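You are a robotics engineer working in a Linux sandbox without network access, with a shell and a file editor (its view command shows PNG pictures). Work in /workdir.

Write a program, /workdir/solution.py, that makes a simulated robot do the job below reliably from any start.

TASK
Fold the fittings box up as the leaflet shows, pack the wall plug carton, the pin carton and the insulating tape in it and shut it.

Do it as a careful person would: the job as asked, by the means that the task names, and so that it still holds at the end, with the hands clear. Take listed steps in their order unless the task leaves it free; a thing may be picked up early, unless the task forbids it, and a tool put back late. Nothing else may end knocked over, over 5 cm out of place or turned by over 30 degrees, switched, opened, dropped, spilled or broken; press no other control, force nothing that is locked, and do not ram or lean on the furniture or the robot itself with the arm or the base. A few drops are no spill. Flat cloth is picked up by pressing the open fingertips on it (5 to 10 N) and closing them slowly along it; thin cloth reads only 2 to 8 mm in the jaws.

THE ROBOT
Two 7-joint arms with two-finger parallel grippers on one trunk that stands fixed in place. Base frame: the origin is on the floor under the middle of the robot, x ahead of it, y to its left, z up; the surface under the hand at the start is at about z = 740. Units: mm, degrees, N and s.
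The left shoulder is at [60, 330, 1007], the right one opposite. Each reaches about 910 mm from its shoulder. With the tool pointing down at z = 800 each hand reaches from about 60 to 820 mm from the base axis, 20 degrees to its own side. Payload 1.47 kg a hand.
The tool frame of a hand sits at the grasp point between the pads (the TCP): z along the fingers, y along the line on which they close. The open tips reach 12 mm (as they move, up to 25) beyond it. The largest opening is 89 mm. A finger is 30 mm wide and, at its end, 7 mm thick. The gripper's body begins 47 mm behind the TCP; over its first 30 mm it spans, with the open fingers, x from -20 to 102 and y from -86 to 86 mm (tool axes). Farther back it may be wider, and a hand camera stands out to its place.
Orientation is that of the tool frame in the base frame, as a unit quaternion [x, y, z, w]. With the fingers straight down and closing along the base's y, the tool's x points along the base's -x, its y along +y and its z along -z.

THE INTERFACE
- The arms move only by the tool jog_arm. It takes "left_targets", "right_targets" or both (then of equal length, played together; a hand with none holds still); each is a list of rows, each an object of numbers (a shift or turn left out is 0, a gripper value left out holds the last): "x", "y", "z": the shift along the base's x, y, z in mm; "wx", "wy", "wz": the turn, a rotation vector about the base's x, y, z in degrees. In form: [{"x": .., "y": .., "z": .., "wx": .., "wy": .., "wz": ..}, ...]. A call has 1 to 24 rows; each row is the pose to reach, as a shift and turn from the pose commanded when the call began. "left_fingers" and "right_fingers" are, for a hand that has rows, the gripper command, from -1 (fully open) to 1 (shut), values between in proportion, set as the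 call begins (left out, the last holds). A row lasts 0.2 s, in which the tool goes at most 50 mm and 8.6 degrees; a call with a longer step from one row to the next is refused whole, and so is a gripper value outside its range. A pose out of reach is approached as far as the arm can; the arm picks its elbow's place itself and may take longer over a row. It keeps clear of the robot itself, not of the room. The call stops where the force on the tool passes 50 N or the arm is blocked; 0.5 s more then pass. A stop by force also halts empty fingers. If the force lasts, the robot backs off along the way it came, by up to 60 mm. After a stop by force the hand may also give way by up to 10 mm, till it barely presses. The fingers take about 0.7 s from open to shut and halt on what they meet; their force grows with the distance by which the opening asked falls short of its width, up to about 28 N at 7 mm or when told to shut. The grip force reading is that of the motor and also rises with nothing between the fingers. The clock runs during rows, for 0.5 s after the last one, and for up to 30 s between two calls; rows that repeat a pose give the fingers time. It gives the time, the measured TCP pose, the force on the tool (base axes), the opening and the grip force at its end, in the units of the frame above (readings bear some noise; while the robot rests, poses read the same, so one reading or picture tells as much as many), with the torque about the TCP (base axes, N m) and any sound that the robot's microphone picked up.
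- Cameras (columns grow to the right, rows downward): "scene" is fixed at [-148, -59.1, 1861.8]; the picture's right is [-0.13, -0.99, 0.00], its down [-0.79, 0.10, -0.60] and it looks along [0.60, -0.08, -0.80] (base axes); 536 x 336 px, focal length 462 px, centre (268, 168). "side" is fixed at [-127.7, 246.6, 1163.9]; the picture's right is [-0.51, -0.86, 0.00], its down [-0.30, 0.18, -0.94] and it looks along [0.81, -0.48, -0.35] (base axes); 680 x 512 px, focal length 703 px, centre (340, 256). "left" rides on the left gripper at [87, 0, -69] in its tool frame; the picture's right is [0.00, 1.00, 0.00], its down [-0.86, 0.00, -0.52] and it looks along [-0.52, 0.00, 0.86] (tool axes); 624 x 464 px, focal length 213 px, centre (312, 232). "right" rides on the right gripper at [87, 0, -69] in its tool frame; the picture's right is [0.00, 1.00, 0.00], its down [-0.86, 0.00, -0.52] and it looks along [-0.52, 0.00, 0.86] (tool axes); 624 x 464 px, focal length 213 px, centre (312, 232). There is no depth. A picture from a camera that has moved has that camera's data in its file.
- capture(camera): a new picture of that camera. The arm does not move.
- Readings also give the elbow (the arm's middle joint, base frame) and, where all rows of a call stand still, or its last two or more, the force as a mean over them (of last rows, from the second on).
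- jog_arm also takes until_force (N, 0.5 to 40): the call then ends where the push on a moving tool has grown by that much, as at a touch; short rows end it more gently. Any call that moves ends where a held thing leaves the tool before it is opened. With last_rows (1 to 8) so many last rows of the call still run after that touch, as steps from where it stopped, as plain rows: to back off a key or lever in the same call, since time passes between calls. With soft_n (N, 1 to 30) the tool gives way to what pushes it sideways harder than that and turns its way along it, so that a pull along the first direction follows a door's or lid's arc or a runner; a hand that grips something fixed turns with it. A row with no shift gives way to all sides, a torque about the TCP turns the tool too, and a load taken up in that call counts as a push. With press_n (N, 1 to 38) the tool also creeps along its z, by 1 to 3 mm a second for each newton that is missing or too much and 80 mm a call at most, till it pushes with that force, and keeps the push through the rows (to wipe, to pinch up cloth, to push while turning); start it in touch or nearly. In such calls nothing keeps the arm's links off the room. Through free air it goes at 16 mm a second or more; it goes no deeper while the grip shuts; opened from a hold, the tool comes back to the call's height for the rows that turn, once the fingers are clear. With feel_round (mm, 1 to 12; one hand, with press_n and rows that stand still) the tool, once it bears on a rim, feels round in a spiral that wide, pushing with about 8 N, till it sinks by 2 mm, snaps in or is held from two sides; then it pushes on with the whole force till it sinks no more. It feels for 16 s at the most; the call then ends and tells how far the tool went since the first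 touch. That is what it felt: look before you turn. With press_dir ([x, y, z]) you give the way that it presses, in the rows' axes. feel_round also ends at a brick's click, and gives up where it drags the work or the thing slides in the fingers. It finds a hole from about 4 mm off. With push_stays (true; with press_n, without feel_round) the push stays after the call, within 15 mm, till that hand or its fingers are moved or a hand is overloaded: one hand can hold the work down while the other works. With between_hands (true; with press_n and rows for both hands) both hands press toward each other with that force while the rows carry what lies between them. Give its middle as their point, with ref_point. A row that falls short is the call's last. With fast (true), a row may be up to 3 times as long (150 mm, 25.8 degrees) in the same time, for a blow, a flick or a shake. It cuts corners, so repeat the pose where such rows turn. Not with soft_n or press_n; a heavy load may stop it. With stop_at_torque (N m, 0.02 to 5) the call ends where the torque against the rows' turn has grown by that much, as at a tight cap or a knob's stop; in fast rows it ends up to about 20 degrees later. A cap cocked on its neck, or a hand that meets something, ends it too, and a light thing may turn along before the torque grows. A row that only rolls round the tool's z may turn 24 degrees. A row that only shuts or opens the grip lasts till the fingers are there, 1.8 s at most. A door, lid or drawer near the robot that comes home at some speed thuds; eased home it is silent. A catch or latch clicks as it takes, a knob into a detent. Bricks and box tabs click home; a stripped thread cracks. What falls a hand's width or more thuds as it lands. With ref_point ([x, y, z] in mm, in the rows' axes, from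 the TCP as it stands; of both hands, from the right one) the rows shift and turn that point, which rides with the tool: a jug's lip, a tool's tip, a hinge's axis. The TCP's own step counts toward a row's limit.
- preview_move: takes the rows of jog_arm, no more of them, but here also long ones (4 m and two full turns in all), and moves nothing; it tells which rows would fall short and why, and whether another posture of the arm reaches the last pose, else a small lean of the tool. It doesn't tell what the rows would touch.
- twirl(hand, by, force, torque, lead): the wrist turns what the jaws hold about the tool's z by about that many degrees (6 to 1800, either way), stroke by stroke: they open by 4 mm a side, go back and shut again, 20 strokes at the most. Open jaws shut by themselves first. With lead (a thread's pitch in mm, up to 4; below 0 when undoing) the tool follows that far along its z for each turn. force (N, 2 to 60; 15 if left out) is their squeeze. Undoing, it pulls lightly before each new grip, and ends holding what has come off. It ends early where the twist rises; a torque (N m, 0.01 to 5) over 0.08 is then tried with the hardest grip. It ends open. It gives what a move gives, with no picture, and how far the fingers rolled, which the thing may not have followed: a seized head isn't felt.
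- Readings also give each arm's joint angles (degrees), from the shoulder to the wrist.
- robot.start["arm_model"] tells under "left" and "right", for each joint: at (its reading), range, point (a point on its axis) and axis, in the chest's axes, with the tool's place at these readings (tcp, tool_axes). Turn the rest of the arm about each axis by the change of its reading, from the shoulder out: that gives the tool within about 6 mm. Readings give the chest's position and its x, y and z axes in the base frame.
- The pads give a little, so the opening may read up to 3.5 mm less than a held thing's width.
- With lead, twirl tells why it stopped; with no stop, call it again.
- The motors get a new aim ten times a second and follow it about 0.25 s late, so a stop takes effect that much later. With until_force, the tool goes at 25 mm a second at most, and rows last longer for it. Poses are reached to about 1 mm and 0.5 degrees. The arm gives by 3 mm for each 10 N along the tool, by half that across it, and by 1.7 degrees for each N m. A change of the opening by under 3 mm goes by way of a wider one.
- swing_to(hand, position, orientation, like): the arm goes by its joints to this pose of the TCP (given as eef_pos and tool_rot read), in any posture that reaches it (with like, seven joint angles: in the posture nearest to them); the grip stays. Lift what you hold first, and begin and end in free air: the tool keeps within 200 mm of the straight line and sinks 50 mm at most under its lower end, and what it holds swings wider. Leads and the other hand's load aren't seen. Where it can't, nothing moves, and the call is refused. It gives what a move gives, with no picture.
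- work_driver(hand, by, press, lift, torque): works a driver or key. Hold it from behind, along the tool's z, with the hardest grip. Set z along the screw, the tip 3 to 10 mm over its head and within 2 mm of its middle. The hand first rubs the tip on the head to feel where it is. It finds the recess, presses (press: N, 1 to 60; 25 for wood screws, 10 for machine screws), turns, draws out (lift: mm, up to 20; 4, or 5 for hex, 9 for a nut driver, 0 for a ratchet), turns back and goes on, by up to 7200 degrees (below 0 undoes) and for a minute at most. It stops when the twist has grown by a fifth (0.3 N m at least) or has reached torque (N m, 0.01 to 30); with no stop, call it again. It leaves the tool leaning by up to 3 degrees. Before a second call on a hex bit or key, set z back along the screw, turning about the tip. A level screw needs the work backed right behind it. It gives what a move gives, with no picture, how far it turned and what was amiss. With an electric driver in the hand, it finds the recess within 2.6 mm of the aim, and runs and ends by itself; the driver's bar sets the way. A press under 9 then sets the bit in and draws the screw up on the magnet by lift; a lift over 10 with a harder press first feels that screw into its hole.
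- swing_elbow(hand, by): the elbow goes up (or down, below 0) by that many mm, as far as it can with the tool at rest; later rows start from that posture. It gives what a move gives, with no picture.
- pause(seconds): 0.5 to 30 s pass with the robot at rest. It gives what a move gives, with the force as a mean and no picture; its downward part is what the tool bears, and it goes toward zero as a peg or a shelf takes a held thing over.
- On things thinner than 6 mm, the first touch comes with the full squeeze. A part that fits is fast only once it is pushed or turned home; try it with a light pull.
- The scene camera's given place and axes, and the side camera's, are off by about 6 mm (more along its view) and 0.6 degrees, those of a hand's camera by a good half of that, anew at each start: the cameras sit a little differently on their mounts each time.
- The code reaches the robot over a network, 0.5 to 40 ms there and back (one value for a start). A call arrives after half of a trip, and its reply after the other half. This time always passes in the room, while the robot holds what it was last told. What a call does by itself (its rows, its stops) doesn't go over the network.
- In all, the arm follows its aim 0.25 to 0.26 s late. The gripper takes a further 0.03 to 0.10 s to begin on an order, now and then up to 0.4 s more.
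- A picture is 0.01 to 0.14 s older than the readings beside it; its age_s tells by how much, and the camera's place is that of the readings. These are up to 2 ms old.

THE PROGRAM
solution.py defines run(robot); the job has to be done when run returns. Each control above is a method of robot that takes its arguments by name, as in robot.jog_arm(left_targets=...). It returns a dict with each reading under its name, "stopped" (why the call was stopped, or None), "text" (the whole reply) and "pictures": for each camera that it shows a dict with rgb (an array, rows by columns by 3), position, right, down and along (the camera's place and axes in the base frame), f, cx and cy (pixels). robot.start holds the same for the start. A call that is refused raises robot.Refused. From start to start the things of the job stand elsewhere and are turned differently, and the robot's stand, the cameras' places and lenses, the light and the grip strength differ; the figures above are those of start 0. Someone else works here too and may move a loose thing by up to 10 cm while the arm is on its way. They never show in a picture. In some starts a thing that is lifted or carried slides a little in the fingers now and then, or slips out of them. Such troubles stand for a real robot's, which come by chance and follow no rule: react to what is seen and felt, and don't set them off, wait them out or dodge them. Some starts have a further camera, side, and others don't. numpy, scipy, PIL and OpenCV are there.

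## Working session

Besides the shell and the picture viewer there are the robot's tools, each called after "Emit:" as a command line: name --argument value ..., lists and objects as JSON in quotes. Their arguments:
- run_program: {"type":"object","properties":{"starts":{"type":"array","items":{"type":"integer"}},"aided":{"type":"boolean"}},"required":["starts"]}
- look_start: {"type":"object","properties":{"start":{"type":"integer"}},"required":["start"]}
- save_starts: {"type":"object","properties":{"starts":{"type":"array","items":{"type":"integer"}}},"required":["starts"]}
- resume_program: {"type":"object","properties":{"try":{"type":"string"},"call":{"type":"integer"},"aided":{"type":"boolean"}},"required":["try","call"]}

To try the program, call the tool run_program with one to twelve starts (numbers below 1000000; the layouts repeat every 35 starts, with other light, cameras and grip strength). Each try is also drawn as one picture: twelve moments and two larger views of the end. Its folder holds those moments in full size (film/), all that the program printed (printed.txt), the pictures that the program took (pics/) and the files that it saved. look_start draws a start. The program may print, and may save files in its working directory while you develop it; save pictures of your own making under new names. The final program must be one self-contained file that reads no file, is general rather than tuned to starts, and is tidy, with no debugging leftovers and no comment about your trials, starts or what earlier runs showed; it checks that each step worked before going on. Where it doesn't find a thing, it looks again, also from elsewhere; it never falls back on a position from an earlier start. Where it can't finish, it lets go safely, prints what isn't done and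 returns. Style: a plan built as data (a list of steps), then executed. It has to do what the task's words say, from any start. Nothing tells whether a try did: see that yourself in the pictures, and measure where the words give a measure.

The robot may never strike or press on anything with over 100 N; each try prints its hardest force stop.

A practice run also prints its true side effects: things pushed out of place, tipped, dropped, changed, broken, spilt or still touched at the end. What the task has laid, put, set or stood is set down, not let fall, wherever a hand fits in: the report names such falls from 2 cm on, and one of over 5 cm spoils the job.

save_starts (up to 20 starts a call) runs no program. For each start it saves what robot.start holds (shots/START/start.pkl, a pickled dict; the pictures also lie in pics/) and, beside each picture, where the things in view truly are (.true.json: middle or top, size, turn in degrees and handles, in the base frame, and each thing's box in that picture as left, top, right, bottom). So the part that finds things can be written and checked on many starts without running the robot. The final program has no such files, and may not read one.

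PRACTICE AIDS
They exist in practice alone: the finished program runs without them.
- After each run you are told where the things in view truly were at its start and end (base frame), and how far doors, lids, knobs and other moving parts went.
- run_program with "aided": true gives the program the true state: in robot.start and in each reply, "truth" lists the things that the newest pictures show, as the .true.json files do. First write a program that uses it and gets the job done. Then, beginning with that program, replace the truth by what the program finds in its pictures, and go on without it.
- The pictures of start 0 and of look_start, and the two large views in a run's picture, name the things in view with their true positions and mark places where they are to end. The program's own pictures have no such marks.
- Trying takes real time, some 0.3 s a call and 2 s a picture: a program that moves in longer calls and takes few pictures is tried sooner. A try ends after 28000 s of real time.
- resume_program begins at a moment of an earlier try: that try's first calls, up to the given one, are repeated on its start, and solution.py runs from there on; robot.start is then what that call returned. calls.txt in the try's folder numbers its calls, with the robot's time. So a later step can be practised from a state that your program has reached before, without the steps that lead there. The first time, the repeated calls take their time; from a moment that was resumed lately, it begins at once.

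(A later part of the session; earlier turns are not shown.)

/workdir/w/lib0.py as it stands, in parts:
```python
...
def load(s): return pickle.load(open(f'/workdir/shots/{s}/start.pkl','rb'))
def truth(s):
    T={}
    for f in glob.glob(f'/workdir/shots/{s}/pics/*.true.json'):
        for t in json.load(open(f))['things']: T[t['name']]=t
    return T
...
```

```bash
cd /workdir/w; cat model.py; cat dev.py; cat steps.py; cat devrun.py; cat mk.sh
```

```text
def mirrored(pts): return pts + [(-u, v) for u, v in pts[::-1]]
# panel: parent, a point of its crease, the crease's direction (right-handed for folding up), outline
PANELS = {
    'floor': (None, None, None, mirrored([(80.9, -48.6), (80.9, 48.3)])),
    'front': ('floor', (0, -48.6), -X, mirrored([(78.4, -48.6), (78.4, -100), (10, -100), (7, -93), (0, -90)])),
    'back': ('floor', (0, 48.3), X, mirrored([(78.4, 48.3), (78.4, 100.5)])),
    'lid': ('back', (0, 100.5), X, mirrored([(72.5, 100.5), (72.5, 194.9)])),
    'tuck': ('lid', (0, 194.9), X, mirrored([(68, 194.9), (67.5, 222), (65, 231.5), (58.5, 238.5), (49, 241)])),
}
for _n, _s in (('left', -1), ('right', 1)):
    for _k, (_p, _u, _o) in {
        'front ear': ('front', 78.4, [(78.4, -51), (118, -51), (122, -56), (122, -83), (101, -98), (78.4, -98.5)]),
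        'back ear': ('back', 78.4, [(78.4, 51), (118, 51), (122, 56), (122, 83), (101, 98), (78.4, 98.5)]),
        'outer': ('floor', 80.9, [(80.9, -49), (132.8, -49), (132.8, 49), (80.9, 49)]),
        'top': (_n + ' outer', 132.8, [(132.8, -46.5), (137.7, -46.5), (137.7, 46.5), (132.8, 46.5)]),
        'inner': (_n + ' top', 137.7, [(137.7, -46.5), (187, -43.5), (187, 43.5), (137.7, 46.5)]),
        'wing': ('lid', 72.5, [(72.5, 103), (85, 107), (97, 116), (108, 129), (116, 145), (116, 177), (72.5, 193)]),
    }.items():
        PANELS[f'{_n} {_k}'] = (_p, (_s * _u, 0), -_s * Y, [(_s * u, v) for u, v in _o])

def panel_poses(folds):
    poses = {}
    for name, (parent, at, axis, _) in PANELS.items():
        poses[name] = poses[parent] * about((*at, 1), axis, folds.get(name, 0)) if parent else Pose()
    return poses

import pickle, os, time
np.set_printoptions(precision=1, suppress=True, linewidth=200)
class DevRig(Rig):
    n = 0; T = None
    def __init__(self, robot):
        super().__init__(robot); self.T = {}; self.note(robot.start)
    def note(self, rep):
        for t in rep.get('truth') or []: self.T[t['name'].replace('fittings box ', '')] = dict(t, t=self.last['time'])
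    def call(self, control, **a):
        self.n += 1
        try: rep = super().call(control, **a)
        except self.robot.Refused as e: print('  REFUSED', control, str(e)[:200]); raise
        self.note(rep)
        if rep.get('stopped') and 'as much as was asked' not in rep['stopped']: print('  stopped:', rep['stopped'][:130])
        for l in rep.get('text', '').split('\n'):
            if not l.startswith(('time', 'left', 'right', 'chest', 'stopped', 'picture', 'hardest', 'stops so', 'taken')) and l.strip(): print('  TXT', l[:200])
        if control == 'swing_to' and np.abs(np.array(a['like']) - self.last[a['hand'] + '_joint angles']).max() > 8: print('  swing wanted', np.round(a['like']), 'got', self.J(a['hand']))
        return rep
    def best_posture(self, hand, way):
        q, c = super().best_posture(hand, way)
        if c[0] > 25: print('  posture', hand, np.round(np.degrees(q[0])), 'cost', round(c[0]))
        return q, c
    def box(self):
        t = self.T['fittings box']; return flat(*t['centre'][:2], t['yaw'], 740)
    def J(self, h): return np.round(self.last[h + '_joint angles']).astype(int)
    def log(self, tag='', B=None):
        if 'fittings box' not in self.T: return print(tag)
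        sh = lambda n: ''.join(w[0] for w in n.replace('wing', 'G').split()).upper()
        t = self.T['fittings box']
        where = (np.round(B.inv()(t['centre'])).astype(int), round(t['yaw'] - B.yaw)) if B else (t['centre'], t['yaw'])
        print(f"{tag} [{self.n}]", ' '.join(f"{sh(n)}={t['now']:.0f}" + ('' if t['t'] == self.last['time'] else '?') for n, t in sorted(self.T.items()) if abs(t.get('now', 0)) > 2.5 and not (self.n > 130 and ('ear' in n or n.count(' ') > 1 and 'wing' not in n))), '|', *where, t['tilt'], 'F', *(np.round(self.force(h)).astype(int) for h in HANDS), 'w', self.width('left'), self.width('right'))

def high(pose, z=900.): return Pose(np.r_[pose.p[:2], max(z, pose.p[2])], pose.R)
def room(g, T):
    g.solids.update(table=(T, vec(0, 0, -740), vec(1400, 580, -20)), wall=(T, vec(-1000, 580, -740), vec(2000, 700, 2000)),
                    leaflet=(T * Pose((0, 383, 0), rot(X, -27)), vec(135, 0, 0), vec(555, 100, 300)), base=(Pose(), vec(-150, -430, 0), vec(160, 430, 745)))
def drag(g, S):
    T = S.setdefault('T', flat(253, -8, -45, 740) * Pose((0, 11, 0))); B = g.box(); room(g, T)
    g.enter('right', [Pose((400, -400, 1000), lean(0, 0, T.yaw))])
    RO = lean(180, 20, 0); P = B * tip((-20, 10, 10), RO, 44.4)
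    g.enter('left', [high(P), P, P + T.R @ vec(0, -170, 0)])
    g.go('left', P, 44.4); g.go('left', [P + vec(0, 0, -14)] * 3); g.log('press')
    for i in range(4):
        d0 = T.inv()(g.box()(40, -30, 0))[1] + 12
        if d0 < 4 or (i and 'mock' in S): break
        g.go('left', g.aimed['left'] + T.R @ vec(0, -d0, 0), step=10); g.log(f'drag {d0:.0f}')
    c = g.aimed['left']; g.go('left', [c + 30 * Z, c + T.R @ vec(-130, 120, 170)]); g.picture('left')

DEEP = tip((40, -33, 1), aim(Y, X))
BWH = vec(0, 48.3, 1)
HOLD = tip((45, -75, 1), aim(rot(Z, 15) @ Y, X))
FWH = vec(0, -48.6, 1)
def holder(B, a=90): return B * about(FWH, X, -a) * HOLD
def bwways(T, t=300):
    def pose(al, be, r=43):
        c, s_ = cos_sin(be)
        return T * Pose((t, -r * c - s_, -r * s_ + c), rot(X, -al)) * Pose(-BWH) * DEEP
    def on(al, d, dz=0): return T * Pose((t, d, 1 + dz), rot(X, -al)) * Pose(-BWH) * DEEP
    there = [on(5, 55, 1), on(20, 30), on(45, -10), on(60, -40)] + [pose(60, be) for be in (20, 40, 60, 76)]
    back = [pose(a, 82) + T.R @ vec(0, -4 - (60 - a) / 5, 0) for a in (45, 30, 15, 0)] + [on(0, -25, 12), on(0, 68, 12), on(0, 68, 0)]
    return there, [pose(60, be) for be in (82, 86, 90, 94)], back
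WL = flat(545, -140, -70, 740)
def raising(B, W): return [holder(mix(B, W, t), 90 * t) for t in np.linspace(0, 1, 11)]
def pinch(g, S):
    B = g.box(); pre = B * DEEP + B.R @ vec(0, -90, 0)
    there, press, back = bwways(S['T'])
    g.enter('right', [high(pre, 830), pre, B * DEEP] + there + back + raising(back[-1] * DEEP.inv(), WL))
    g.go('right', pre, 26)
    g.go('right', B * DEEP, step=15); g.grip('right', 0); g.log(f'grasp {g.J("right")}', B)

def backwall(g, S):
    there, press, back = bwways(S['T'])
    g.go('right', there, step=25); g.log(f'130 {g.J("right")}')
    for P in press:
        g.go('right', P, step=8)
        if np.linalg.norm(g.force('right')) > 10: break
    g.log('pressed'); g.wait(5)
    g.go('right', press[0], step=10); g.go('right', back, step=15)
    S['B'] = g.aimed['right'] * DEEP.inv(); g.log('', S['B'])

def frontwall(g, S):
    way = raising(S['B'], WL)
    g.grip('right', 16)
    g.go('right', way[0], step=15); g.grip('right', 0); g.log('regrip', S['B'])
    S['B'] = WL
    g.go('right', way[1:]); g.log(f'up {g.J("right")}', WL)

def earpose(back, a, out=0.):
    s = -1 if back else 1; c, sn = cos_sin(a); r = np.interp(a, [20, 60, 120, 145], [30, 21, 21, 30])
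    tilt, yaw, z = (55, np.interp(a, [0, 70, 140], [-15, 0, 10]), 16) if back else (45, 0, 13)
    K = vec(-78.4, -48.5 * s + (4 if back else 0), z) + r * vec(-c, s * sn, 0) + (1 + out) * vec(-sn, -s * c, 0)
    return tip(K + rot(Z, yaw) @ vec(-4, s * 15 * np.clip((a - 90) / 15, -1, 1), 0), rot(Z, yaw) @ lean(180, tilt, -90))
def poke(u, v, z, tilt=50, yaw=0): return tip((u, v, z), rot(Z, yaw) @ lean(180, tilt, -90))
def earways(back):
    P = lambda *a: earpose(back, *a)
    return [P(0, 10) + vec(-45, 0, 15), P(0, 10)] + [P(a) for a in (20, 40, 60, 75, 90, 105, 120, 135, 150, 172 if back else 165)], [P(a, 3) for a in (145, 120, 105, 90)] + [P(90) + vec(-70, 0, 15)]
def seen(g):
    B = g.box(); return B
def ears(g, S, h, nudging):
    B = S['B'] = seen(g); W = lambda way: [B * sided(p, h) for p in way]
    (bi, bo), (fi, fo) = earways(1), earways(0)
    N = lambda u, v, z: poke(u, v, z, 58, -20)
    nudge = [N(-150, 90, 30), N(-74, 90, 24), N(-66, 70, 26), N(-66, 63, 26), N(-66, 63, 26), N(-66, 66, 26), N(-66, 70, 26), N(-66, 74, 26), N(-74, 90, 24), N(-160, 90, 30)] if nudging else []
    g.enter(h, W([high(bo[-1] + vec(-30, 0, 0), 120)] + bi + bo + fi + fo + nudge)); g.grip(h, 0)
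    for there, back in ((bi, bo), (fi, fo)):
        g.go(h, W(there), step=20); g.picture(h); g.log(f'in {g.J(h)}', B); g.wait(4)
        g.go(h, W(back), step=20); g.log('rest', B)
    if nudging:
        g.go(h, W(nudge[:5]), step=25); g.picture(h); g.log('nudge', B); g.go(h, W(nudge[5:]), step=25); g.picture(h); g.log('nudged', B)
    g.go(h, W([poke(-190, 20, 110)]))
def leftears(g, S): ears(g, S, 'left', True)
WR = flat(520, -80, -100, 740)
def let_go(g, h, w):
    g.move({h: g.aimed[h]}, {h: w}); g.aimed[h] = g.at(h)
def earpinch(g, S):
    h = 'left'; B = S['B'] = seen(g)
    P = tip((-77.5, 9, 16), lean(-90, 38, -90)); A = lambda d: about((-78, -7, 26), X, -d) * P + vec(0, 0, -4)
    g.enter(h, [B * P + 80 * Z, B * P, B * A(38), WR * A(38)])
    g.go(h, B * P + 50 * Z, 24); g.go(h, B * P, step=20); g.picture(h); g.log(f'astride {g.J(h)}', B)
    g.grip(h, 0); g.log('pinched', B)
    for d in (0, 10, 20, 30, 38):
        g.go(h, B * A(d), turn=4); g.log(f"{d}", B)
    let_go(g, 'right', 25); g.go('right', g.aimed['right'] + 110 * Z); g.go(h, g.aimed[h] + 3 * Z); g.picture(h); g.log('R open', B)
    g.go('right', g.aimed['right'] + B.R @ vec(80, -60, 40))
    shift(g, S, h, WR)
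def shift(g, S, h, W):
    held = seen(g).inv() * g.aimed[h]
    g.go(h, W * held); g.picture(h); g.log(f'moved {g.J(h)}', W); S['B'] = W
def rightears(g, S): ears(g, S, 'right', False)

def rollpose(u, z, tilt, w): return tip((u, 0, z), lean(180, tilt, -90), w, -1)
def outpose(u, z, tilt, w): return tip((u, 0, z), lean(180, tilt, -90), w, 1)
def roll(g, S, h, then=()):
    B = S['B'] = seen(g); o = OTHER[h]; sg = -SIDE[h]
    P = lambda *a: B * sided(rollpose(*a), h); O = lambda *a: B * sided(outpose(*a), h)
    held = g.aimed[o]
    g.enter(h, [P(-215, 110, 52, 0), P(-215, 12, 52, 0), P(-128, 66, 45, 0), O(-84, 33, 45, 40), O(-83, 14, 0, 40)] + [W * sided(outpose(-82, 25, 0, 7), h) for W in then])
    g.go(h, [P(-215, 12, 52, 0)], 0)
    g.go(o, B * about((sg * 81, 0, 0), Y, sg * 9) * B.inv() * held, turn=4); g.picture(h); g.log('tilted', B)
    g.go(h, P(-176, 12, 52, 0), step=20)
    g.both({o: held, h: P(-168, 28, 52, 0)}, turn=4); g.log('under', B)
    g.go(h, [P(-150, 50, 50, 0), P(-128, 66, 45, 0)], step=15); g.log(f'raised {g.J(h)}', B)
    g.go(h, P(-122, 66, 45, 40), 40)
    g.go(h, P(-90, 66, 45, 40), step=15); g.log('mid', B)
    g.go(h, O(-84.5, 33, 45, 40), step=15); g.log('wall up', B)
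    g.go(h, [O(-83, 28, 30, 40), O(-83, 22, 15, 40)], step=10, turn=5); g.log('15', B)
    g.go(h, [O(-83, 14, 0, 40)], step=10, turn=5); g.log(f'over {g.J(h)}', B); g.picture(h)
    g.go(h, O(-82.5, 12, 0, 20), 20); g.grip(h, 20); g.log(20, B)
    g.go(h, O(-82, 12, 0, 7), 0); g.grip(h, 0); g.log('shut', B)
    g.grip(h, 20); g.go(h, O(-88, 70, 0, 20)); g.log('open', B); g.picture(h)
    g.go(h, O(-78, 62, 0, 0), 0); g.go(h, O(-78, 46, 0, 0), step=5); g.log('ridge', B)
    g.go(h, O(-78, 66, 0, 0)); g.log('off', B)
def wallhold(g, S, h):
    B = seen(g); P = B * sided(tip((-78.5, 0, 22), lean(0, 0, -90)), h)
    g.go(h, P + 45 * Z, 24); g.go(h, P, step=20); g.grip(h, 0); g.log('wall held', B)
def rightroll(g, S):
    roll(g, S, 'right', [WL]); wallhold(g, S, 'right')
    let_go(g, 'left', 24); g.go('left', g.aimed['left'] + 110 * Z); g.picture('left'); g.log('L open', S['B'])
    g.go('left', g.aimed['left'] + S['B'].R @ vec(-80, -30, 30))
    shift(g, S, 'right', WL)
def leftroll(g, S):
    roll(g, S, 'left'); let_go(g, 'right', 24); g.go('right', g.aimed['right'] + 110 * Z); g.go('left', g.aimed['left'] + 70 * Z); g.wait(3); g.picture('left'); g.picture('right'); g.log('free', S['B'])


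def item(g, name):
    t = g.T[name]; return flat(*t['centre'][:2], t['yaw'], 740)
DOWN = lean(0, 0, 0)
def carry(g, h, grasp, size, Q, free, over=250):
    top = lambda p, z=over: Pose(np.r_[p.p[:2], 740 + z], p.R)
    P = grasp(); g.enter(h, [top(P), P, top(P), top(Q), Q]); g.go(h, P + 60 * Z, min(size + 24, WIDE)); g.picture(h)
    P = grasp(); g.go(h, [P + 35 * Z, P], step=20); g.grip(h, 0); g.log(f'held {g.J(h)}')
    g.go(h, [top(P), top(Q)]); g.go(h, [Q + 60 * Z]); g.go(h, Q + 5 * Z, step=20); g.move({h: Q + -3 * Z}, step=3, until_force=3); g.log('down')
    let_go(g, h, size + free); g.go(h, Q + 60 * Z, step=25); g.picture(h); g.go(h, top(Q))
def pack(g, S):
    B = S['B'] = seen(g); A = lambda u, v, z, w: B * tip((u, v, z), lean(0, 0, -90), w)
    g.go('left', g.aimed['left'] + B.R @ vec(-120, -30, 90)); g.go('right', g.aimed['right'] + B.R @ vec(120, -30, 90))
    far = lambda: min((item(g, 'pin carton') * flat(0, 0, k) * tip((-8, 0, 7), lean(180, 48, 0), 36) for k in (0, 180)), key=lambda p: np.linalg.norm(p(0, 0, -247) - g.arm['right'].shoulder))
    P = far(); carry(g, 'right', far, 36, about(P.p, Z, -10) * P + vec(-150, -90, 0), 20, 110)
    g.go('right', g.aimed['right'] + vec(-60, -60, 130))
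    def best(n, w, ks): return lambda: min((item(g, n) * tip((0, 0, 6), lean(0, 0, k), w) for k in ks), key=lambda p: abs((p.yaw - B.yaw + 90 + 180) % 360 - 180))
    carry(g, 'left', best('wall plug carton', 44, (0, 180)), 44, A(-29, 5, 8, 44), 6)
    g.go('left', g.aimed['left'] + B.R @ vec(-200, -30, 0))
    carry(g, 'right', best('pin carton', 36, (0, 180)), 36, A(31, 5, 8, 36), 6)
    g.go('right', g.aimed['right'] + B.R @ vec(170, -30, 0))
    carry(g, 'left', lambda: tip(item(g, 'insulating tape')(0, 0, 6), B.R @ lean(0, 0, -90), 52), 52, A(-22, 5, 26, 52), 8)
    g.go('left', g.aimed['left'] + B.R @ vec(-200, -30, 0))
    for n in ('wall plug carton', 'pin carton', 'insulating tape'): t = g.T[n]; print(n, B.inv()(t['centre']), t['yaw'] - B.yaw, t['tilt'])
    g.log('packed', B)

VL = 55.
def lidhold(h, z=125., u=25.): return sided(tip((-u, VL + 1, z), lean(0, 0, 180)), h)
def wingpose(a, out=0.):
    c, s = cos_sin(a); r = np.interp(a, [120, 160], [28, 33])
    K = vec(-72.5, VL, 108) + r * vec(-c, -s, 0) + (1 + out) * vec(-s, c, 0)
    R = rot(Z, np.interp(a, [0, 60, 150], [-15, 0, 15])) @ lean(180, 60, 0)
    return tip(K + vec(-5 * s, -7 * np.clip((a - 90) / 20, -1, 1), 0), R)
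def wing(g, S, h):
    B = S['B'] = seen(g); o = OTHER[h]; W = lambda way: [B * sided(p, h) for p in way]
    H = B * lidhold(o)
    g.enter(o, [H + 90 * Z, H] + ([B * tuckpose(a) for a in (0, 50, 105)] if o == 'right' else [])); g.grip(o, 50); g.go(o, H, step=25); g.grip(o, 0); g.picture(o); g.log(f'lid held {g.J(o)}', B)
    there = [wingpose(0, 18) + vec(-70, 0, 30), wingpose(0, 18)] + [wingpose(a) for a in (10, 30, 50, 70, 90, 110, 130, 150, 168)]
    back = [wingpose(a, 4) for a in (150, 125, 100, 85)] + [wingpose(85) + vec(-70, -10, 40)]
    g.enter(h, W(there + back)); g.grip(h, 0)
    g.go(h, W(there[:7]), step=20); g.picture(h); g.log(f'90 {g.J(h)}', B)
    g.go(h, W(there[7:]), step=20); g.picture(h); g.wait(4); g.log(f'in {g.J(h)}', B)
    g.go(h, W(back), step=20); g.picture(h); g.log('rest', B)
    g.go(h, g.aimed[h] + B.R @ vec(SIDE[h] * 40, 0, 90))
def rightwing(g, S):
    B = seen(g); P = B * sided(tip((-78.5, -10, 22), lean(0, 0, -90)), 'right'); W = flat(480, -90, -80, 740)
    g.enter('right', [P + 200 * Z, P]); g.go('right', P + 45 * Z, 20); g.go('right', P, step=20); g.grip('right', 0)
    g.go('right', W * B.inv() * P); let_go(g, 'right', 16); g.go('right', g.aimed['right'] + 60 * Z); g.go('right', g.aimed['right'] + W.R @ vec(140, -30, 120)); g.picture('right')
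    wing(g, S, 'right'); let_go(g, 'left', 30); g.go('left', [g.aimed['left'] + 90 * Z, g.aimed['left'] + S['B'].R @ vec(-200, 0, 90)])
def leftwing(g, S): wing(g, S, 'left')
TUCKH = vec(0, VL + 1, 147.3)
def tuckpose(a): return about(TUCKH, X, a) * lidhold('right', 158, 0)
STOP = poke(0, 66, 36, 64, -24)
def tuck(g, S):
    B = S['B']; h = 'right'
    way = [B * (STOP + d) for d in (vec(-190, 10, 90), vec(-130, 30, 20), vec(0, 12, 0), 0)]
    g.enter('left', way); g.go('left', way[:-1], 0); g.go('left', way[-1], step=10); g.picture('left'); g.log(f'stop {g.J("left")}', B)
    let_go(g, h, 16); g.go(h, B * tuckpose(0)); g.grip(h, 0); g.log('tuck held', B)
    for a in (50, 105):
        g.go(h, [B * tuckpose(a - 36), B * tuckpose(a - 18), B * tuckpose(a)]); g.log(f'{a} {g.J(h)} {g.force(h)} {g.last["right_ft_torque"]}', B)
    g.wait(4); g.go(h, [B * tuckpose(a) for a in (85, 62)]); let_go(g, h, 20); g.go(h, g.aimed[h] * Pose((0, 0, -55))); g.picture(h); g.log('free', B)
LIDH = vec(0, 52, 53)
def arc(r, a): c, s = cos_sin(a); return LIDH + r * vec(0, -s, c)
def funnel(a, r=85.): return tip(arc(r, a), lean(-90, np.interp(a, (25, 80), (0, 25)), 0), 36, 1)
def close(g, S):
    B = S['B']; h = 'right'
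    P = B * funnel(12)
    g.go(h, g.aimed[h] + B.R @ vec(0, -25, 60))
    g.enter(h, [P + 90 * Z, P, B * funnel(50), B * funnel(86)])
    g.go(h, P + 50 * Z, 36); g.picture(h); g.log('above', B)
    for a in (12, 25, 40, 55, 70, 78, 86):
        g.go(h, [B * funnel(a - 7), B * funnel(a)] if a > 12 else P, step=10); g.log(f'{a}', B)
        if np.linalg.norm(g.force(h)) > 14: return
    g.picture('left')
def shut(g, S):
    B = S['B']; h = 'right'
    Q = lambda r, a, p: B * tip(arc(r, a), lean(-90, p, 0), 36, -1)
    for r, a, p in ((57, 73, 18), (59, 78, 10), (61, 83, 2), (62, 87, -4), (62, 91, -8)):
        g.go(h, Q(r, a, p), step=10); g.log(f'{a}', B)
    g.picture('left'); g.wait(4); g.log(f'{g.force(h)}', B)
    g.go(h, g.aimed[h] + 80 * Z, step=15); g.go('left', B * (STOP + vec(-100, 30, 60))); g.wait(3); g.picture(h); g.picture('left'); g.log('end', B)

STEPS = [drag, pinch, backwall, frontwall, leftears, earpinch, rightears, rightroll, leftroll, pack, rightwing, leftwing, tuck, close, shut]

def run(robot):
    if RESUME:
        st = pickle.load(open(f'/workdir/runs/{RESUME}/state_{FIRST}.pkl', 'rb'))
        class Again:
            Refused = robot.Refused
            start = {**st['last'], 'arm_model': st['model'], **robot.start}
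            def __getattr__(s, k): return getattr(robot, k)
        g = DevRig(Again()); g.n = st['n']; g.aimed = {h: Pose(*v) for h, v in st['cmd'].items()}
        g.T = {**st['T'], **g.T}; g.solids = {k: (Pose(*v[0]), *v[1:]) for k, v in st['solids'].items()}
        S = {k: Pose(*v[1:]) if isinstance(v, tuple) and v and isinstance(v[0], str) else v for k, v in st['S'].items()}
    else:
        g = DevRig(robot); S = {}
    names = [f.__name__ for f in STEPS]
    def save(name):
        pickle.dump(dict(model=g.robot.start['arm_model'], n=g.n, cmd={h: (c.p, c.R) for h, c in g.aimed.items()}, T=g.T, last={k: v for k, v in g.last.items() if k != 'pictures'},
                         solids={k: ((v[0].p, v[0].R), *v[1:]) for k, v in g.solids.items()},
                         S={k: ('pose', v.p, v.R) if isinstance(v, Pose) else v for k, v in S.items()}), open(f'state_{name}.pkl', 'wb'))
        print('==', name, 'call', g.n)
    i0 = names.index(FIRST) if RESUME else 0; i1 = names.index(LAST) + 1
    for f in STEPS[i0:i1]:
        save(f.__name__)
        try: f(g, S)
        except Failed as e: print('FAILED', e, g.J('left'), g.J('right')); return
    save(names[i1] if i1 < len(names) else 'end')
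#!/bin/bash
# mk.sh LAST [RUN FIRST]
cd /workdir
cat w/p1.py w/p2.py w/model.py w/dev.py w/steps.py > solution.py
if [ -n "$2" ]; then R=$(basename runs/$2_*); [ -f runs/$R/state_$3.pkl ] || cp runs/$R/state_end.pkl runs/$R/state_$3.pkl
 echo "RESUME, FIRST, LAST = '$R', '$3', '$1'" >> solution.py; python3 -c "import pickle;print('$R','call',pickle.load(open('runs/$R/state_$3.pkl','rb'))['n'])"
else echo "RESUME, FIRST, LAST = None, None, '$1'" >> solution.py; fi
cat w/devrun.py >> solution.py
python3 -m py_compile solution.py
```

```bash
cd /workdir/w; cat lib0.py; cat mock.py; cat m1.py; cat m3.py; cat off.py; cat mont.py; cat v1.py; cat v2.py; ls ../shots | head -50; ls ../shots/27 ../shots/27/pics; ls ../runs
```

```text
import pickle, json, glob, os, numpy as np, cv2
def load(s): return pickle.load(open(f'/workdir/shots/{s}/start.pkl','rb'))
def truth(s):
    T={}
    for f in glob.glob(f'/workdir/shots/{s}/pics/*.true.json'):
        for t in json.load(open(f))['things']: T[t['name']]=t
    return T
def proj(pic,P):
    d=np.asarray(P,float)-np.asarray(pic['position'])
    z=d@np.asarray(pic['along'])
    return np.stack([pic['cx']+pic['f']*(d@np.asarray(pic['right']))/z, pic['cy']+pic['f']*(d@np.asarray(pic['down']))/z],-1),z
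def ortho(pic,o,eu,ev,ur,vr,s):
    u=np.arange(ur[0],ur[1],1/s); v=np.arange(vr[1],vr[0],-1/s)
    U,V=np.meshgrid(u,v)
    P=np.asarray(o,float)+U[...,None]*np.asarray(eu)+V[...,None]*np.asarray(ev)
    q,z=proj(pic,P); q[z<=0]=-10
    return cv2.remap(pic['rgb'],(q[...,0]-.5).astype('f4'),(q[...,1]-.5).astype('f4'),cv2.INTER_CUBIC)
def rpic(run,name):
    p=json.load(open(f'/workdir/runs/{run}/pics/{name}.json'))
    p={k:(np.array(v) if isinstance(v,list) else v) for k,v in p.items()}
    p['rgb']=cv2.imread(f'/workdir/runs/{run}/pics/{name}.png')[...,::-1].copy()
    return p
exec(open('/workdir/w/off.py').read())
import sys; sys.path.insert(0,'/workdir/w')
from lib0 import load, truth
Rot=Rotation
def fk(a,q):
    p,R,P,Ax=a.chain(q[None]); return Pose(p[0],R[0]),P[0],Ax[0]
Arm.fk=fk
def tab(s): return flat(480,322,-90,740) if s in (2,3,20,21) else flat(265,130,0,740) if s==13 else flat(261,0,-45,740)
def track(a,goal,q,iters=12):
    for _ in range(iters):
        now,P,Ax=a.fk(q); e=np.r_[(goal.p-now.p)/200,Rot.from_matrix(goal.R@now.R.T).as_rotvec()]
        if np.linalg.norm(e)<2e-3: break
        J=np.vstack([np.cross(Ax,now.p-P).T/200,Ax.T]); W=np.ones(7)
        for _ in range(3):
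            Jw=J*W; dq=W*(Jw.T@np.linalg.solve(Jw@Jw.T+0.001*np.eye(6),e)); dq*=min(1,0.15/(abs(dq).max()+1e-9))
            bad=((q+dq<a.limits[:,0])|(q+dq>a.limits[:,1]))&(W>0)
            if not bad.any(): break
            W[bad]=0
        q=np.clip(q+dq,a.limits[:,0],a.limits[:,1])
    return q,np.linalg.norm(e)*200
def spheres(a,q):
    H,P,Ax=a.fk(q); k=P[5]-Ax[4]*np.sign(Ax[4]@(P[5]-P[3]))*270
    L=[(P[1]+(P[3]-P[1])*t,55) for t in (0,.33,.66,1)]+[(k+(P[5]-k)*t,48) for t in (0,.25,.5,.75)]+[(P[5],70),(H(0,0,-247),55),(H(0,0,-190),45),(H(0,0,-140),48)]
    L+=[(H(0,y,z),32) for y in (-24,24) for z in (-75,-105)]+[(H(93,0,-84),28),(H(0,0,0),20),(H(0,-30,-38),22),(H(0,30,-38),22)]
    return np.array([l[0] for l in L]),np.array([l[1] for l in L])
def boxd(p,lo,hi): return np.linalg.norm(np.maximum(np.maximum(lo-p,p-hi),0),axis=1)
class Mock:
    class Refused(Exception): pass
    def __init__(s,n):
        st=load(n); s.T=tab(n); s.arm={h:Arm(st['arm_model'][h],Pose((0,0,1007))) for h in HANDS}; s.q={h:np.radians(st[h+'_joint angles']) for h in HANDS}
        s.cmd={h:s.arm[h].fk(s.q[h])[0] for h in HANDS}; s.w={h:88.8 for h in HANDS}; s.truth=list(truth(n).values()); s.t=0; s.reset()
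        s.start=dict(s.rep(),arm_model=st['arm_model'],**{'chest position':[0,0,1007],'chest axes':np.eye(3)})
    def reset(s): s.worst={}
    def low(s,k,v): s.worst[k]=min(s.worst.get(k,1e9),v)
    def rep(s):
        r={'time':s.t,'stopped':None,'text':'','truth':s.truth,'pictures':{c:None for c in ('left','right','scene','side')}}
        for h in HANDS:
            H=s.arm[h].fk(s.q[h])[0]
            r.update({h+'_eef_pos':H.p,h+'_tool_rot':Rot.from_matrix(H.R).as_quat(),h+'_joint angles':np.degrees(s.q[h]),h+'_ft_force':np.zeros(3),h+'_ft_torque':np.zeros(3),h+'_gripper_width':s.w[h],h+'_gripper_force':0})
        return r
    def check(s,moved):
        sp={h:spheres(s.arm[h],s.q[h]) for h in HANDS}
        s.low('arms',(np.linalg.norm(sp['left'][0][:,None]-sp['right'][0],axis=2)-sp['left'][1][:,None]-sp['right'][1]).min())
        for h in moved:
            a=s.arm[h]; m=np.degrees(np.minimum(s.q[h]-a.limits[:,0],a.limits[:,1]-s.q[h])); j=int(m.argmin())
            if m[j]<15: s.low(f'{h[0]}J{j+1}',m[j])
            p,r=sp[h]; t=s.T.inv()(p)
            Lf=(Pose((0,383,0),rot(X,-27))).inv()(t)
            s.low(h[0]+'leaf',(boxd(Lf,A(135,0,0),A(555,100,300))-r).min()); s.low(h[0]+'wall',(580-t[:,1]-r).min())
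            s.low(h[0]+'tab',(boxd(t[:12],A(0,0,-800),A(1400,580,0))-r[:12]).min())
            s.low(h[0]+'base',min((boxd(p[5:],A(-150,-430,0),A(160,430,745))-r[5:]).min(),(np.linalg.norm(p[7:,:2]-a.points[0,:2],axis=1)-65-r[7:]).min()))
            s.low(h[0]+'reach',649-np.linalg.norm(p[8]-p[0]))
    def jog_arm(s,**k):
        hs=[h for h in HANDS if h+'_targets' in k]; c0=dict(s.cmd)
        for i in range(len(k[hs[0]+'_targets'])):
            for h in hs:
                r=k[h+'_targets'][i]; goal=Pose(c0[h].p+A(r['x'],r['y'],r['z']),Rot.from_rotvec(np.radians([r['wx'],r['wy'],r['wz']])).as_matrix()@c0[h].R)
                q0=s.q[h]; d,an=gap(goal,s.cmd[h])
                for t in (.5,1): s.q[h],e=track(s.arm[h],mix(s.cmd[h],goal,t),s.q[h])
                s.cmd[h]=goal
                if e>1.5: s.low(h[0]+'MISS',-e)
                s.low(h[0]+'dq',-np.degrees(abs(s.q[h]-q0)).max()*8/max(an,d/6,2))
            s.check(hs); s.t+=.2
        for h in hs:
            if h+'_fingers' in k: s.w[h]=(1-k[h+'_fingers'])*44.4
        s.t+=.5; return s.rep()
    def swing_to(s,hand,position,orientation,like=None):
        goal=Pose(position,Rot.from_quat(orientation).as_matrix()); q1,e=track(s.arm[hand],goal,np.radians(like) if like is not None else s.q[hand],60); q0=s.q[hand]
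        if e>1.5: s.low(hand[0]+'MISS',-e)
        for t in np.linspace(0,1,12):
            s.q[hand]=q0+(q1-q0)*t; s.check([hand]); s.low(hand[0]+'swingz',s.arm[hand].fk(s.q[hand])[0].p[2]-740)
        s.cmd[hand]=goal; s.t+=3; return s.rep()
    def pause(s,seconds): s.t+=seconds; return s.rep()
    def capture(s,camera): return s.rep()
    def report(s,tag):
        lim={'arms':25,'leaf':45,'wall':45,'tab':20,'base':30,'reach':25,'dq':-28,'swingz':150}
        print(f'{tag:10s} t={s.t:.0f}',{k:round(v) for k,v in s.worst.items() if v<lim.get(k,lim.get(k[1:],1e9))},*[np.round(np.degrees(s.q[h])).astype(int) for h in HANDS]); s.reset()
exec(open('/workdir/w/mock.py').read()); exec(open('/workdir/w/steps.py').read())
DevRig.log=lambda *a,**k:None
import builtins
for n in map(int,sys.argv[1:]):
    M=Mock(n); g=DevRig(M); S={'T':M.T,'mock':1}; print('start',n)
    for f in STEPS:
        
        if f.__name__=='leftears': seen=lambda g:S['B']
        try: f(g,S)
        except Failed as e: print('FAILED',e)
        M.report(f.__name__)
        if f.__name__=='drag':
            B=M.T*flat(M.T.inv()(g.box().p)[0],22,0); b=[t for t in M.truth if t['name']=='fittings box'][0]; b['centre']=list(B.p); b['yaw']=B.yaw; g.note(M.rep())
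exec(open('/workdir/w/mock.py').read()); exec(open('/workdir/w/steps.py').read())
n=int(sys.argv[1]); M=Mock(n); g=DevRig(M); room(g,M.T)
PARK={'left':np.radians([[90,-40,0,100,0,70,0]]),'right':np.radians([[90,-40,0,100,0,70,0]])}
far={h:None for h in HANDS}
g.joints=lambda h: far[h]
def ways(h):
    (bi, bo), (fi, fo) = earways(1), earways(0)
    P=rollpose;O=outpose
    w={'ears':[high(bo[-1]+vec(-30,0,0),120)]+bi[::2]+bo[-1:]+fi[::2]+fo[-1:],
     'roll':[P(-215,110,52,0),P(-215,12,52,0),P(-128,66,45,0),O(-84,33,45,40),O(-83,14,0,40)],
     'wing':[wingpose(0,18)+vec(-70,0,30),wingpose(0,18),wingpose(90),wingpose(168)]}
    w={k:[sided(p,h) for p in v] for k,v in w.items()}
    w['lid']=[lidhold(h)+90*Z,lidhold(h)]+([tuckpose(a) for a in (0,50,105)] if h=='right' else [])
    if h=='left':
        Pp = tip((-77.5, 9, 16), lean(-90, 38, -90)); w['pinch']=[Pp+80*Z,Pp,about((-78,-7,26),X,-38)*Pp]
    else: w['hold']=[holder(Pose())+50*Z,holder(Pose())]
    return w
# park the other arm far away
import copy
for h in HANDS:
    a=g.arm[h]; q=a.postures(Pose((150,700*(1 if h=='left' else -1),1100),lean(0,0,0))); far[h]=q[:1]
xs,ys,yaws=eval(sys.argv[2])
for x in xs:
  for y in ys:
    for yaw in yaws:
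        W=flat(x,y,yaw,740); out=[]
        for h in HANDS:
            for k,w in ways(h).items():
                w=[W*p for p in w]; q=g.arm[h].postures(w[0])
                c=g.rate(h,q,w) if len(q) else np.array([999.])
                out.append(f'{h[0]}{k}={min(c.min(),999):.0f}/{(c<15).sum()}')
        print(x,y,yaw,np.round(M.T.inv()(W.p)[:2]),*out,flush=True)
for _f in ('p1','p2','model','dev'): exec(open(f'/workdir/w/{_f}.py').read())
A=vec
from scipy.spatial import cKDTree
from functools import lru_cache
import pickle
def boxpts(x0,x1,y0,y1,z0,z1,d=4):
    g=np.stack(np.meshgrid(*[np.linspace(a,b,max(2,int(abs(b-a)/d)+2)) for a,b in ((x0,x1),(y0,y1),(z0,z1))],indexing='ij'),-1)
    m=np.zeros(g.shape[:3],bool); m[[0,-1]]=True; m[:,[0,-1]]=True; m[:,:,[0,-1]]=True
    return g[m]
@lru_cache(None)
def hand(w):
    f=w/88.8; dz=np.interp(w,[0,44.5,88.8],[0,-1.3,-12.3]); h=w/2
    ey,ez=np.interp(w,[0,44.5,88.8],[50,70,86]),np.interp(w,[0,44.5,88.8],[-36,-50,-68])
    fin=np.vstack([boxpts(-15,15,h,h+7,-16+dz,24.3+dz,2),boxpts(-13,13,h+7,h+12,-16+dz,16+dz,3)])
    link=[boxpts(-15,15,h+2,h+16,-28+dz,-16+dz)]
    for a,b in (((h+16,-22+dz),(ey,ez)),((ey,ez),(52,-80))):
        for t in np.linspace(0,1,12):
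            y,z=np.array(a)*(1-t)+np.array(b)*t; link.append(boxpts(-15,15,y-6,y,z-3,z,5))
    link=np.vstack(link); M=A(1,-1,1)
    body=[boxpts(-25,25,-52,52,-50,-48)]
    for z in np.arange(-52,-150,-5.):
        x=np.interp(-z,[48,150],[25,37]); b=boxpts(-x,x,-52,52,z,z+.01,5); body.append(b[(abs(b[:,0])>x-.1)|(abs(b[:,1])>51.9)])
    a=np.linspace(0,6.28,40)
    for z in np.arange(-150,-260,-6.): body.append(np.c_[40*np.cos(a),40*np.sin(a),a*0+z])
    cam=np.vstack([boxpts(73,113,-18,18,-104,-64),boxpts(30,80,-6,6,-135,-95)])
    return dict(fin=np.vstack([fin,fin*M]),link=np.vstack([link,link*M]),body=np.vstack(body),cam=cam)
@lru_cache(None)
def panel(name):
    o=np.array(PANELS[name][3],float); lo,hi=o.min(0),o.max(0)
    g=np.stack(np.meshgrid(np.arange(lo[0],hi[0],2.),np.arange(lo[1],hi[1],2.)),-1).reshape(-1,2)
    g=g[[cv2.pointPolygonTest(o.astype('f4'),tuple(map(float,p)),False)>=0 for p in g]]
    e=np.vstack([np.linspace(a,b,int(np.linalg.norm(b-a))+2) for a,b in zip(o,np.roll(o,-1,0))])
    g=np.vstack([g,e]); return cKDTree(np.c_[g,np.ones(len(g))])
def clear(H,w,folds,lim=12):
    out={}; P=panel_poses(folds)
    for part,pts in hand(round(w)).items():
        q=H(pts)
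        if q[:,2].min()<lim: out[part+'/table']=round(q[:,2].min())
        for n,p in P.items():
            d=panel(n).query(p.inv()(q),distance_upper_bound=lim+1)[0].min()-1
            if d<lim: out[part+'/'+n]=round(d)
    return out
def hh(H1,w1,H2,w2):
    return round(cKDTree(H1(np.vstack(list(hand(round(w1)).values())))).query(H2(np.vstack(list(hand(round(w2)).values()))[::3]))[0].min())
import sys,glob,cv2,numpy as np
run=glob.glob(f'/workdir/runs/{sys.argv[1]}_*')[0]
fs=sorted(f for f in glob.glob(run+'/pics/*.png') if not f.split('/')[-1].startswith('000'))
if len(sys.argv)>2 and sys.argv[2]=='film': fs=sorted(glob.glob(run+'/film/*.png')); del sys.argv[2]
if len(sys.argv)>2: fs=[fs[int(i)] for i in sys.argv[2].split(',')]
ims=[]
for f in fs[:9]:
    im=cv2.resize(cv2.imread(f),(520,387),interpolation=cv2.INTER_AREA); cv2.putText(im,f.split('/')[-1][:-4],(5,18),0,.6,(0,255,255),2); ims.append(im)
n=2 if len(ims) in(2,4) else 3
while len(ims)%n: ims.append(ims[0]*0)
cv2.imwrite('/workdir/w/a.png',np.vstack([np.hstack(ims[i:i+n]) for i in range(0,len(ims),n)])); print(len(fs))
exec(open('/workdir/w/mock.py').read())
from lib0 import proj
rows={}
def chroma(rgb):
    l=np.log(cv2.GaussianBlur(rgb,(0,0),1).astype('f4')+4); return np.dstack([l[...,0]-l[...,1],l[...,2]-l[...,1],l[...,1]])
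for n in range(35):
    st=load(n); T=truth(n); Tb=tab(n); b=T['fittings box']; B=flat(*b['centre'][:2],b['yaw'],742)
    for c in ('left','right','scene','side'):
        if c not in st['pictures']: continue
        pic=st['pictures'][c]; C=chroma(pic['rgb'])
        def samp(P):
            q,z=proj(pic,P); ok=(z>0)&(q[:,0]>2)&(q[:,0]<C.shape[1]-2)&(q[:,1]>2)&(q[:,1]<(255 if c in HANDS else C.shape[0]-2)); q=q[ok].astype(int); return C[q[:,1],q[:,0]]
        g=lambda a,b,c_,d,z=0: np.array([(x,y,z) for x in np.linspace(a,b,15) for y in np.linspace(c_,d,15)])
        tb=samp(Tb(np.vstack([g(30,650,30,350)]))); tb=tb[tb[:,1]-tb[:,0]>np.median(tb[:,1]-tb[:,0])-.02] if len(tb)>20 else tb
        if len(tb)<20: continue
        t0=np.median(tb,0); rows.setdefault((c in HANDS,'table'),[]).append(t0)
        S={'card':samp(B(g(-60,60,-60,150))),'floor':samp(Tb(g(100,600,-200,-60)))}
        for k,nm in (('plug','wall plug carton'),('pin','pin carton'),('tape','insulating tape')):
            t=T[nm]; I=flat(*t['centre'][:2],t['yaw'],t['centre'][2]+9)
            S[k]=samp(I(np.array([(21*math.cos(a),21*math.sin(a),0) for a in range(20)]) if k=='tape' else g(-25,25,-14,14)))
        for k,v in S.items():
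            if len(v)>10: rows.setdefault((c in HANDS,k),[]).append(np.median(v,0)-t0)
np.set_printoptions(precision=2)
for k,v in sorted(rows.items()): print(k,len(v),*[np.percentile(np.array(v)[:,i],[0,5,50,95,100]) for i in range(3)])
exec(open('/workdir/w/mock.py').read())
import glob
print({(k,tuple(t['size'])) for n in range(35) for k,t in truth(n).items() if 'size' in t and ('carton' in k or 'tape' in k or k=='fittings box')})
def tint(rgb):
    l=np.log(cv2.GaussianBlur(rgb,(0,0),1).astype('f4')+4); return np.dstack([l[...,0]-l[...,1],l[...,2]-l[...,1],l[...,1]])
ims=[]
for f in ['034_start27/pics/041_left','034_start27/pics/081_right','034_start27/pics/157_left','036_start27/pics/'+sorted(x.split('/')[-1][:-4] for x in glob.glob('../runs/036*/pics/*left.png'))[-3],'041_start27/pics/296_right','041_start27/pics/318_right']:
    rgb=cv2.imread(f'../runs/{f}.png')[...,::-1]; C=tint(rgb); w=C[...,0]-C[...,1]; ok=(C[...,2]>4.5)&(w<.15)&(w>-.2); t0=np.median(C[ok],0); print(f,t0.round(3).tolist())
    a,b=C[...,0]-t0[0],C[...,1]-t0[1]
    card=np.clip((a-b-.3)/.1,0,1)*(abs(a+.85*b)<.03+.12*(a-b))
    v=np.dstack([card*255,np.clip((a-b)*250+60,0,255),np.clip((a-b)*250+60,0,255)]).astype('u1')
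    ims.append(cv2.resize(np.hstack([rgb,v]),(780,290),interpolation=cv2.INTER_AREA))
cv2.imwrite('a.png',np.vstack([np.hstack(ims[i:i+2]) for i in (0,2,4)])[...,::-1])
0
1
10
11
12
13
14
15
16
17
18
19
2
20
21
22
23
24
25
26
27
28
29
3
30
31
32
33
34
4
5
6
7
8
9
../shots/27:
pics
start.pkl

../shots/27/pics:
000_left.json
000_left.png
000_left.true.json
000_right.json
000_right.png
000_right.true.json
000_scene.json
000_scene.png
000_scene.true.json
000_side.json
000_side.png
000_side.true.json
003_start21
004_start21
005_start21
006_start21
007_start21
008_start21
009_start21
010_start21
011_start21
012_start0
013_start27
014_start27
015_start27
016_start27
017_start27
018_start27
019_start27
020_start27
021_start21
022_start21
023_start27
024_start27
025_start27
026_start27
027_start27
028_start27
029_start27
030_start27
031_start27
032_start27
033_start27
034_start27
035_start27
036_start27
037_start27
038_start27
039_start27
040_start27
041_start27
```

View /workdir/start0/pics/000_scene.png

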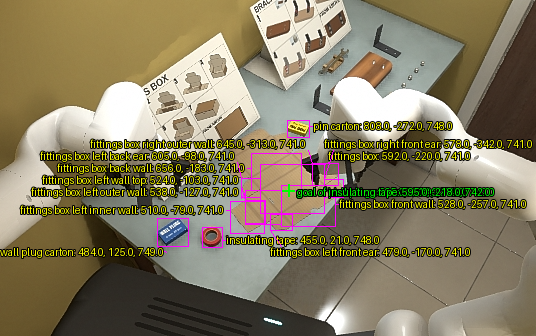

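View /workdir/start0/pics/000_left.png

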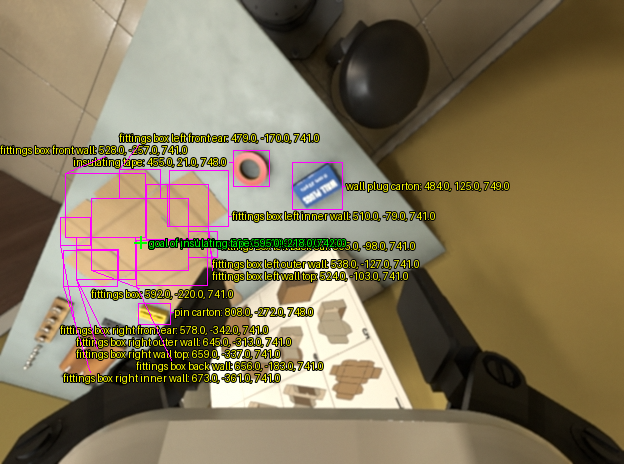

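```bash
cd /workdir/w; cat > v3.py <<'E'
import sys,cv2,numpy as np
from lib0 import *
ims=[]
for n in map(int,sys.argv[1:]):
    st=load(n)
    ims.append(np.hstack([cv2.resize(st['pictures'][c]['rgb'],(500,372),interpolation=cv2.INTER_AREA) for c in ('left','right','scene')]))
cv2.imwrite('a.png',np.vstack(ims)[...,::-1])
E
python3 v3.py 5 13 20 29; python3 -c "
from lib0 import *
st=load(5); print(st.keys()); p=st['pictures']['left']; print({k:v for k,v in p.items() if k!='rgb'})
import json; print(json.dumps(list(truth(5).values())[:3])); print(list(truth(5)))"
```

```text
dict_keys(['stopped', 'text', 'time', 'left_eef_pos', 'left_tool_rot', 'left_ft_force', 'left_ft_torque', 'left_gripper_width', 'left_gripper_force', 'left_joint angles', 'left_elbow', 'right_eef_pos', 'right_tool_rot', 'right_ft_force', 'right_ft_torque', 'right_gripper_width', 'right_gripper_force', 'right_joint angles', 'right_elbow', 'chest position', 'chest axes', 'pictures', 'arm_model'])
{'position': array([ 362.9,  118.9, 1064.1]), 'right': array([ 8.e-04,  1.e+00, -1.e-04]), 'down': array([ 8.552e-01, -6.000e-04,  5.182e-01]), 'along': array([ 5.182e-01, -5.000e-04, -8.552e-01]), 'f': 213.4, 'cx': 312.0, 'cy': 232.0, 'age_s': 0.039}
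[{"name": "fittings box", "centre": [584.0, -100.0, 741.0], "size": [161.0, 97.0, 2.0], "yaw": -83.0, "tilt": 0, "foot_top_z": [740.0, 742.0], "box": [141, 217, 244, 268]}, {"name": "wall plug carton", "centre": [512.0, 147.0, 749.0], "size": [70.0, 44.0, 18.0], "yaw": 21.0, "tilt": 0, "foot_top_z": [740.0, 758.0], "box": [307, 187, 346, 234]}, {"name": "fittings box inside", "top": [588.0, -99.0, 742.0], "size": [122.0, 71.0], "yaw": -83.0}]
['fittings box', 'wall plug carton', 'fittings box inside', 'pin carton', 'insulating tape', 'fittings box left inner wall', 'fittings box left front ear', 'fittings box left wall top', 'fittings box left outer wall', 'fittings box right front ear', 'fittings box front wall', 'fittings box left back ear', 'fittings box right outer wall', 'fittings box right wall top', 'fittings box right inner wall', 'fittings box left lid wing']
```

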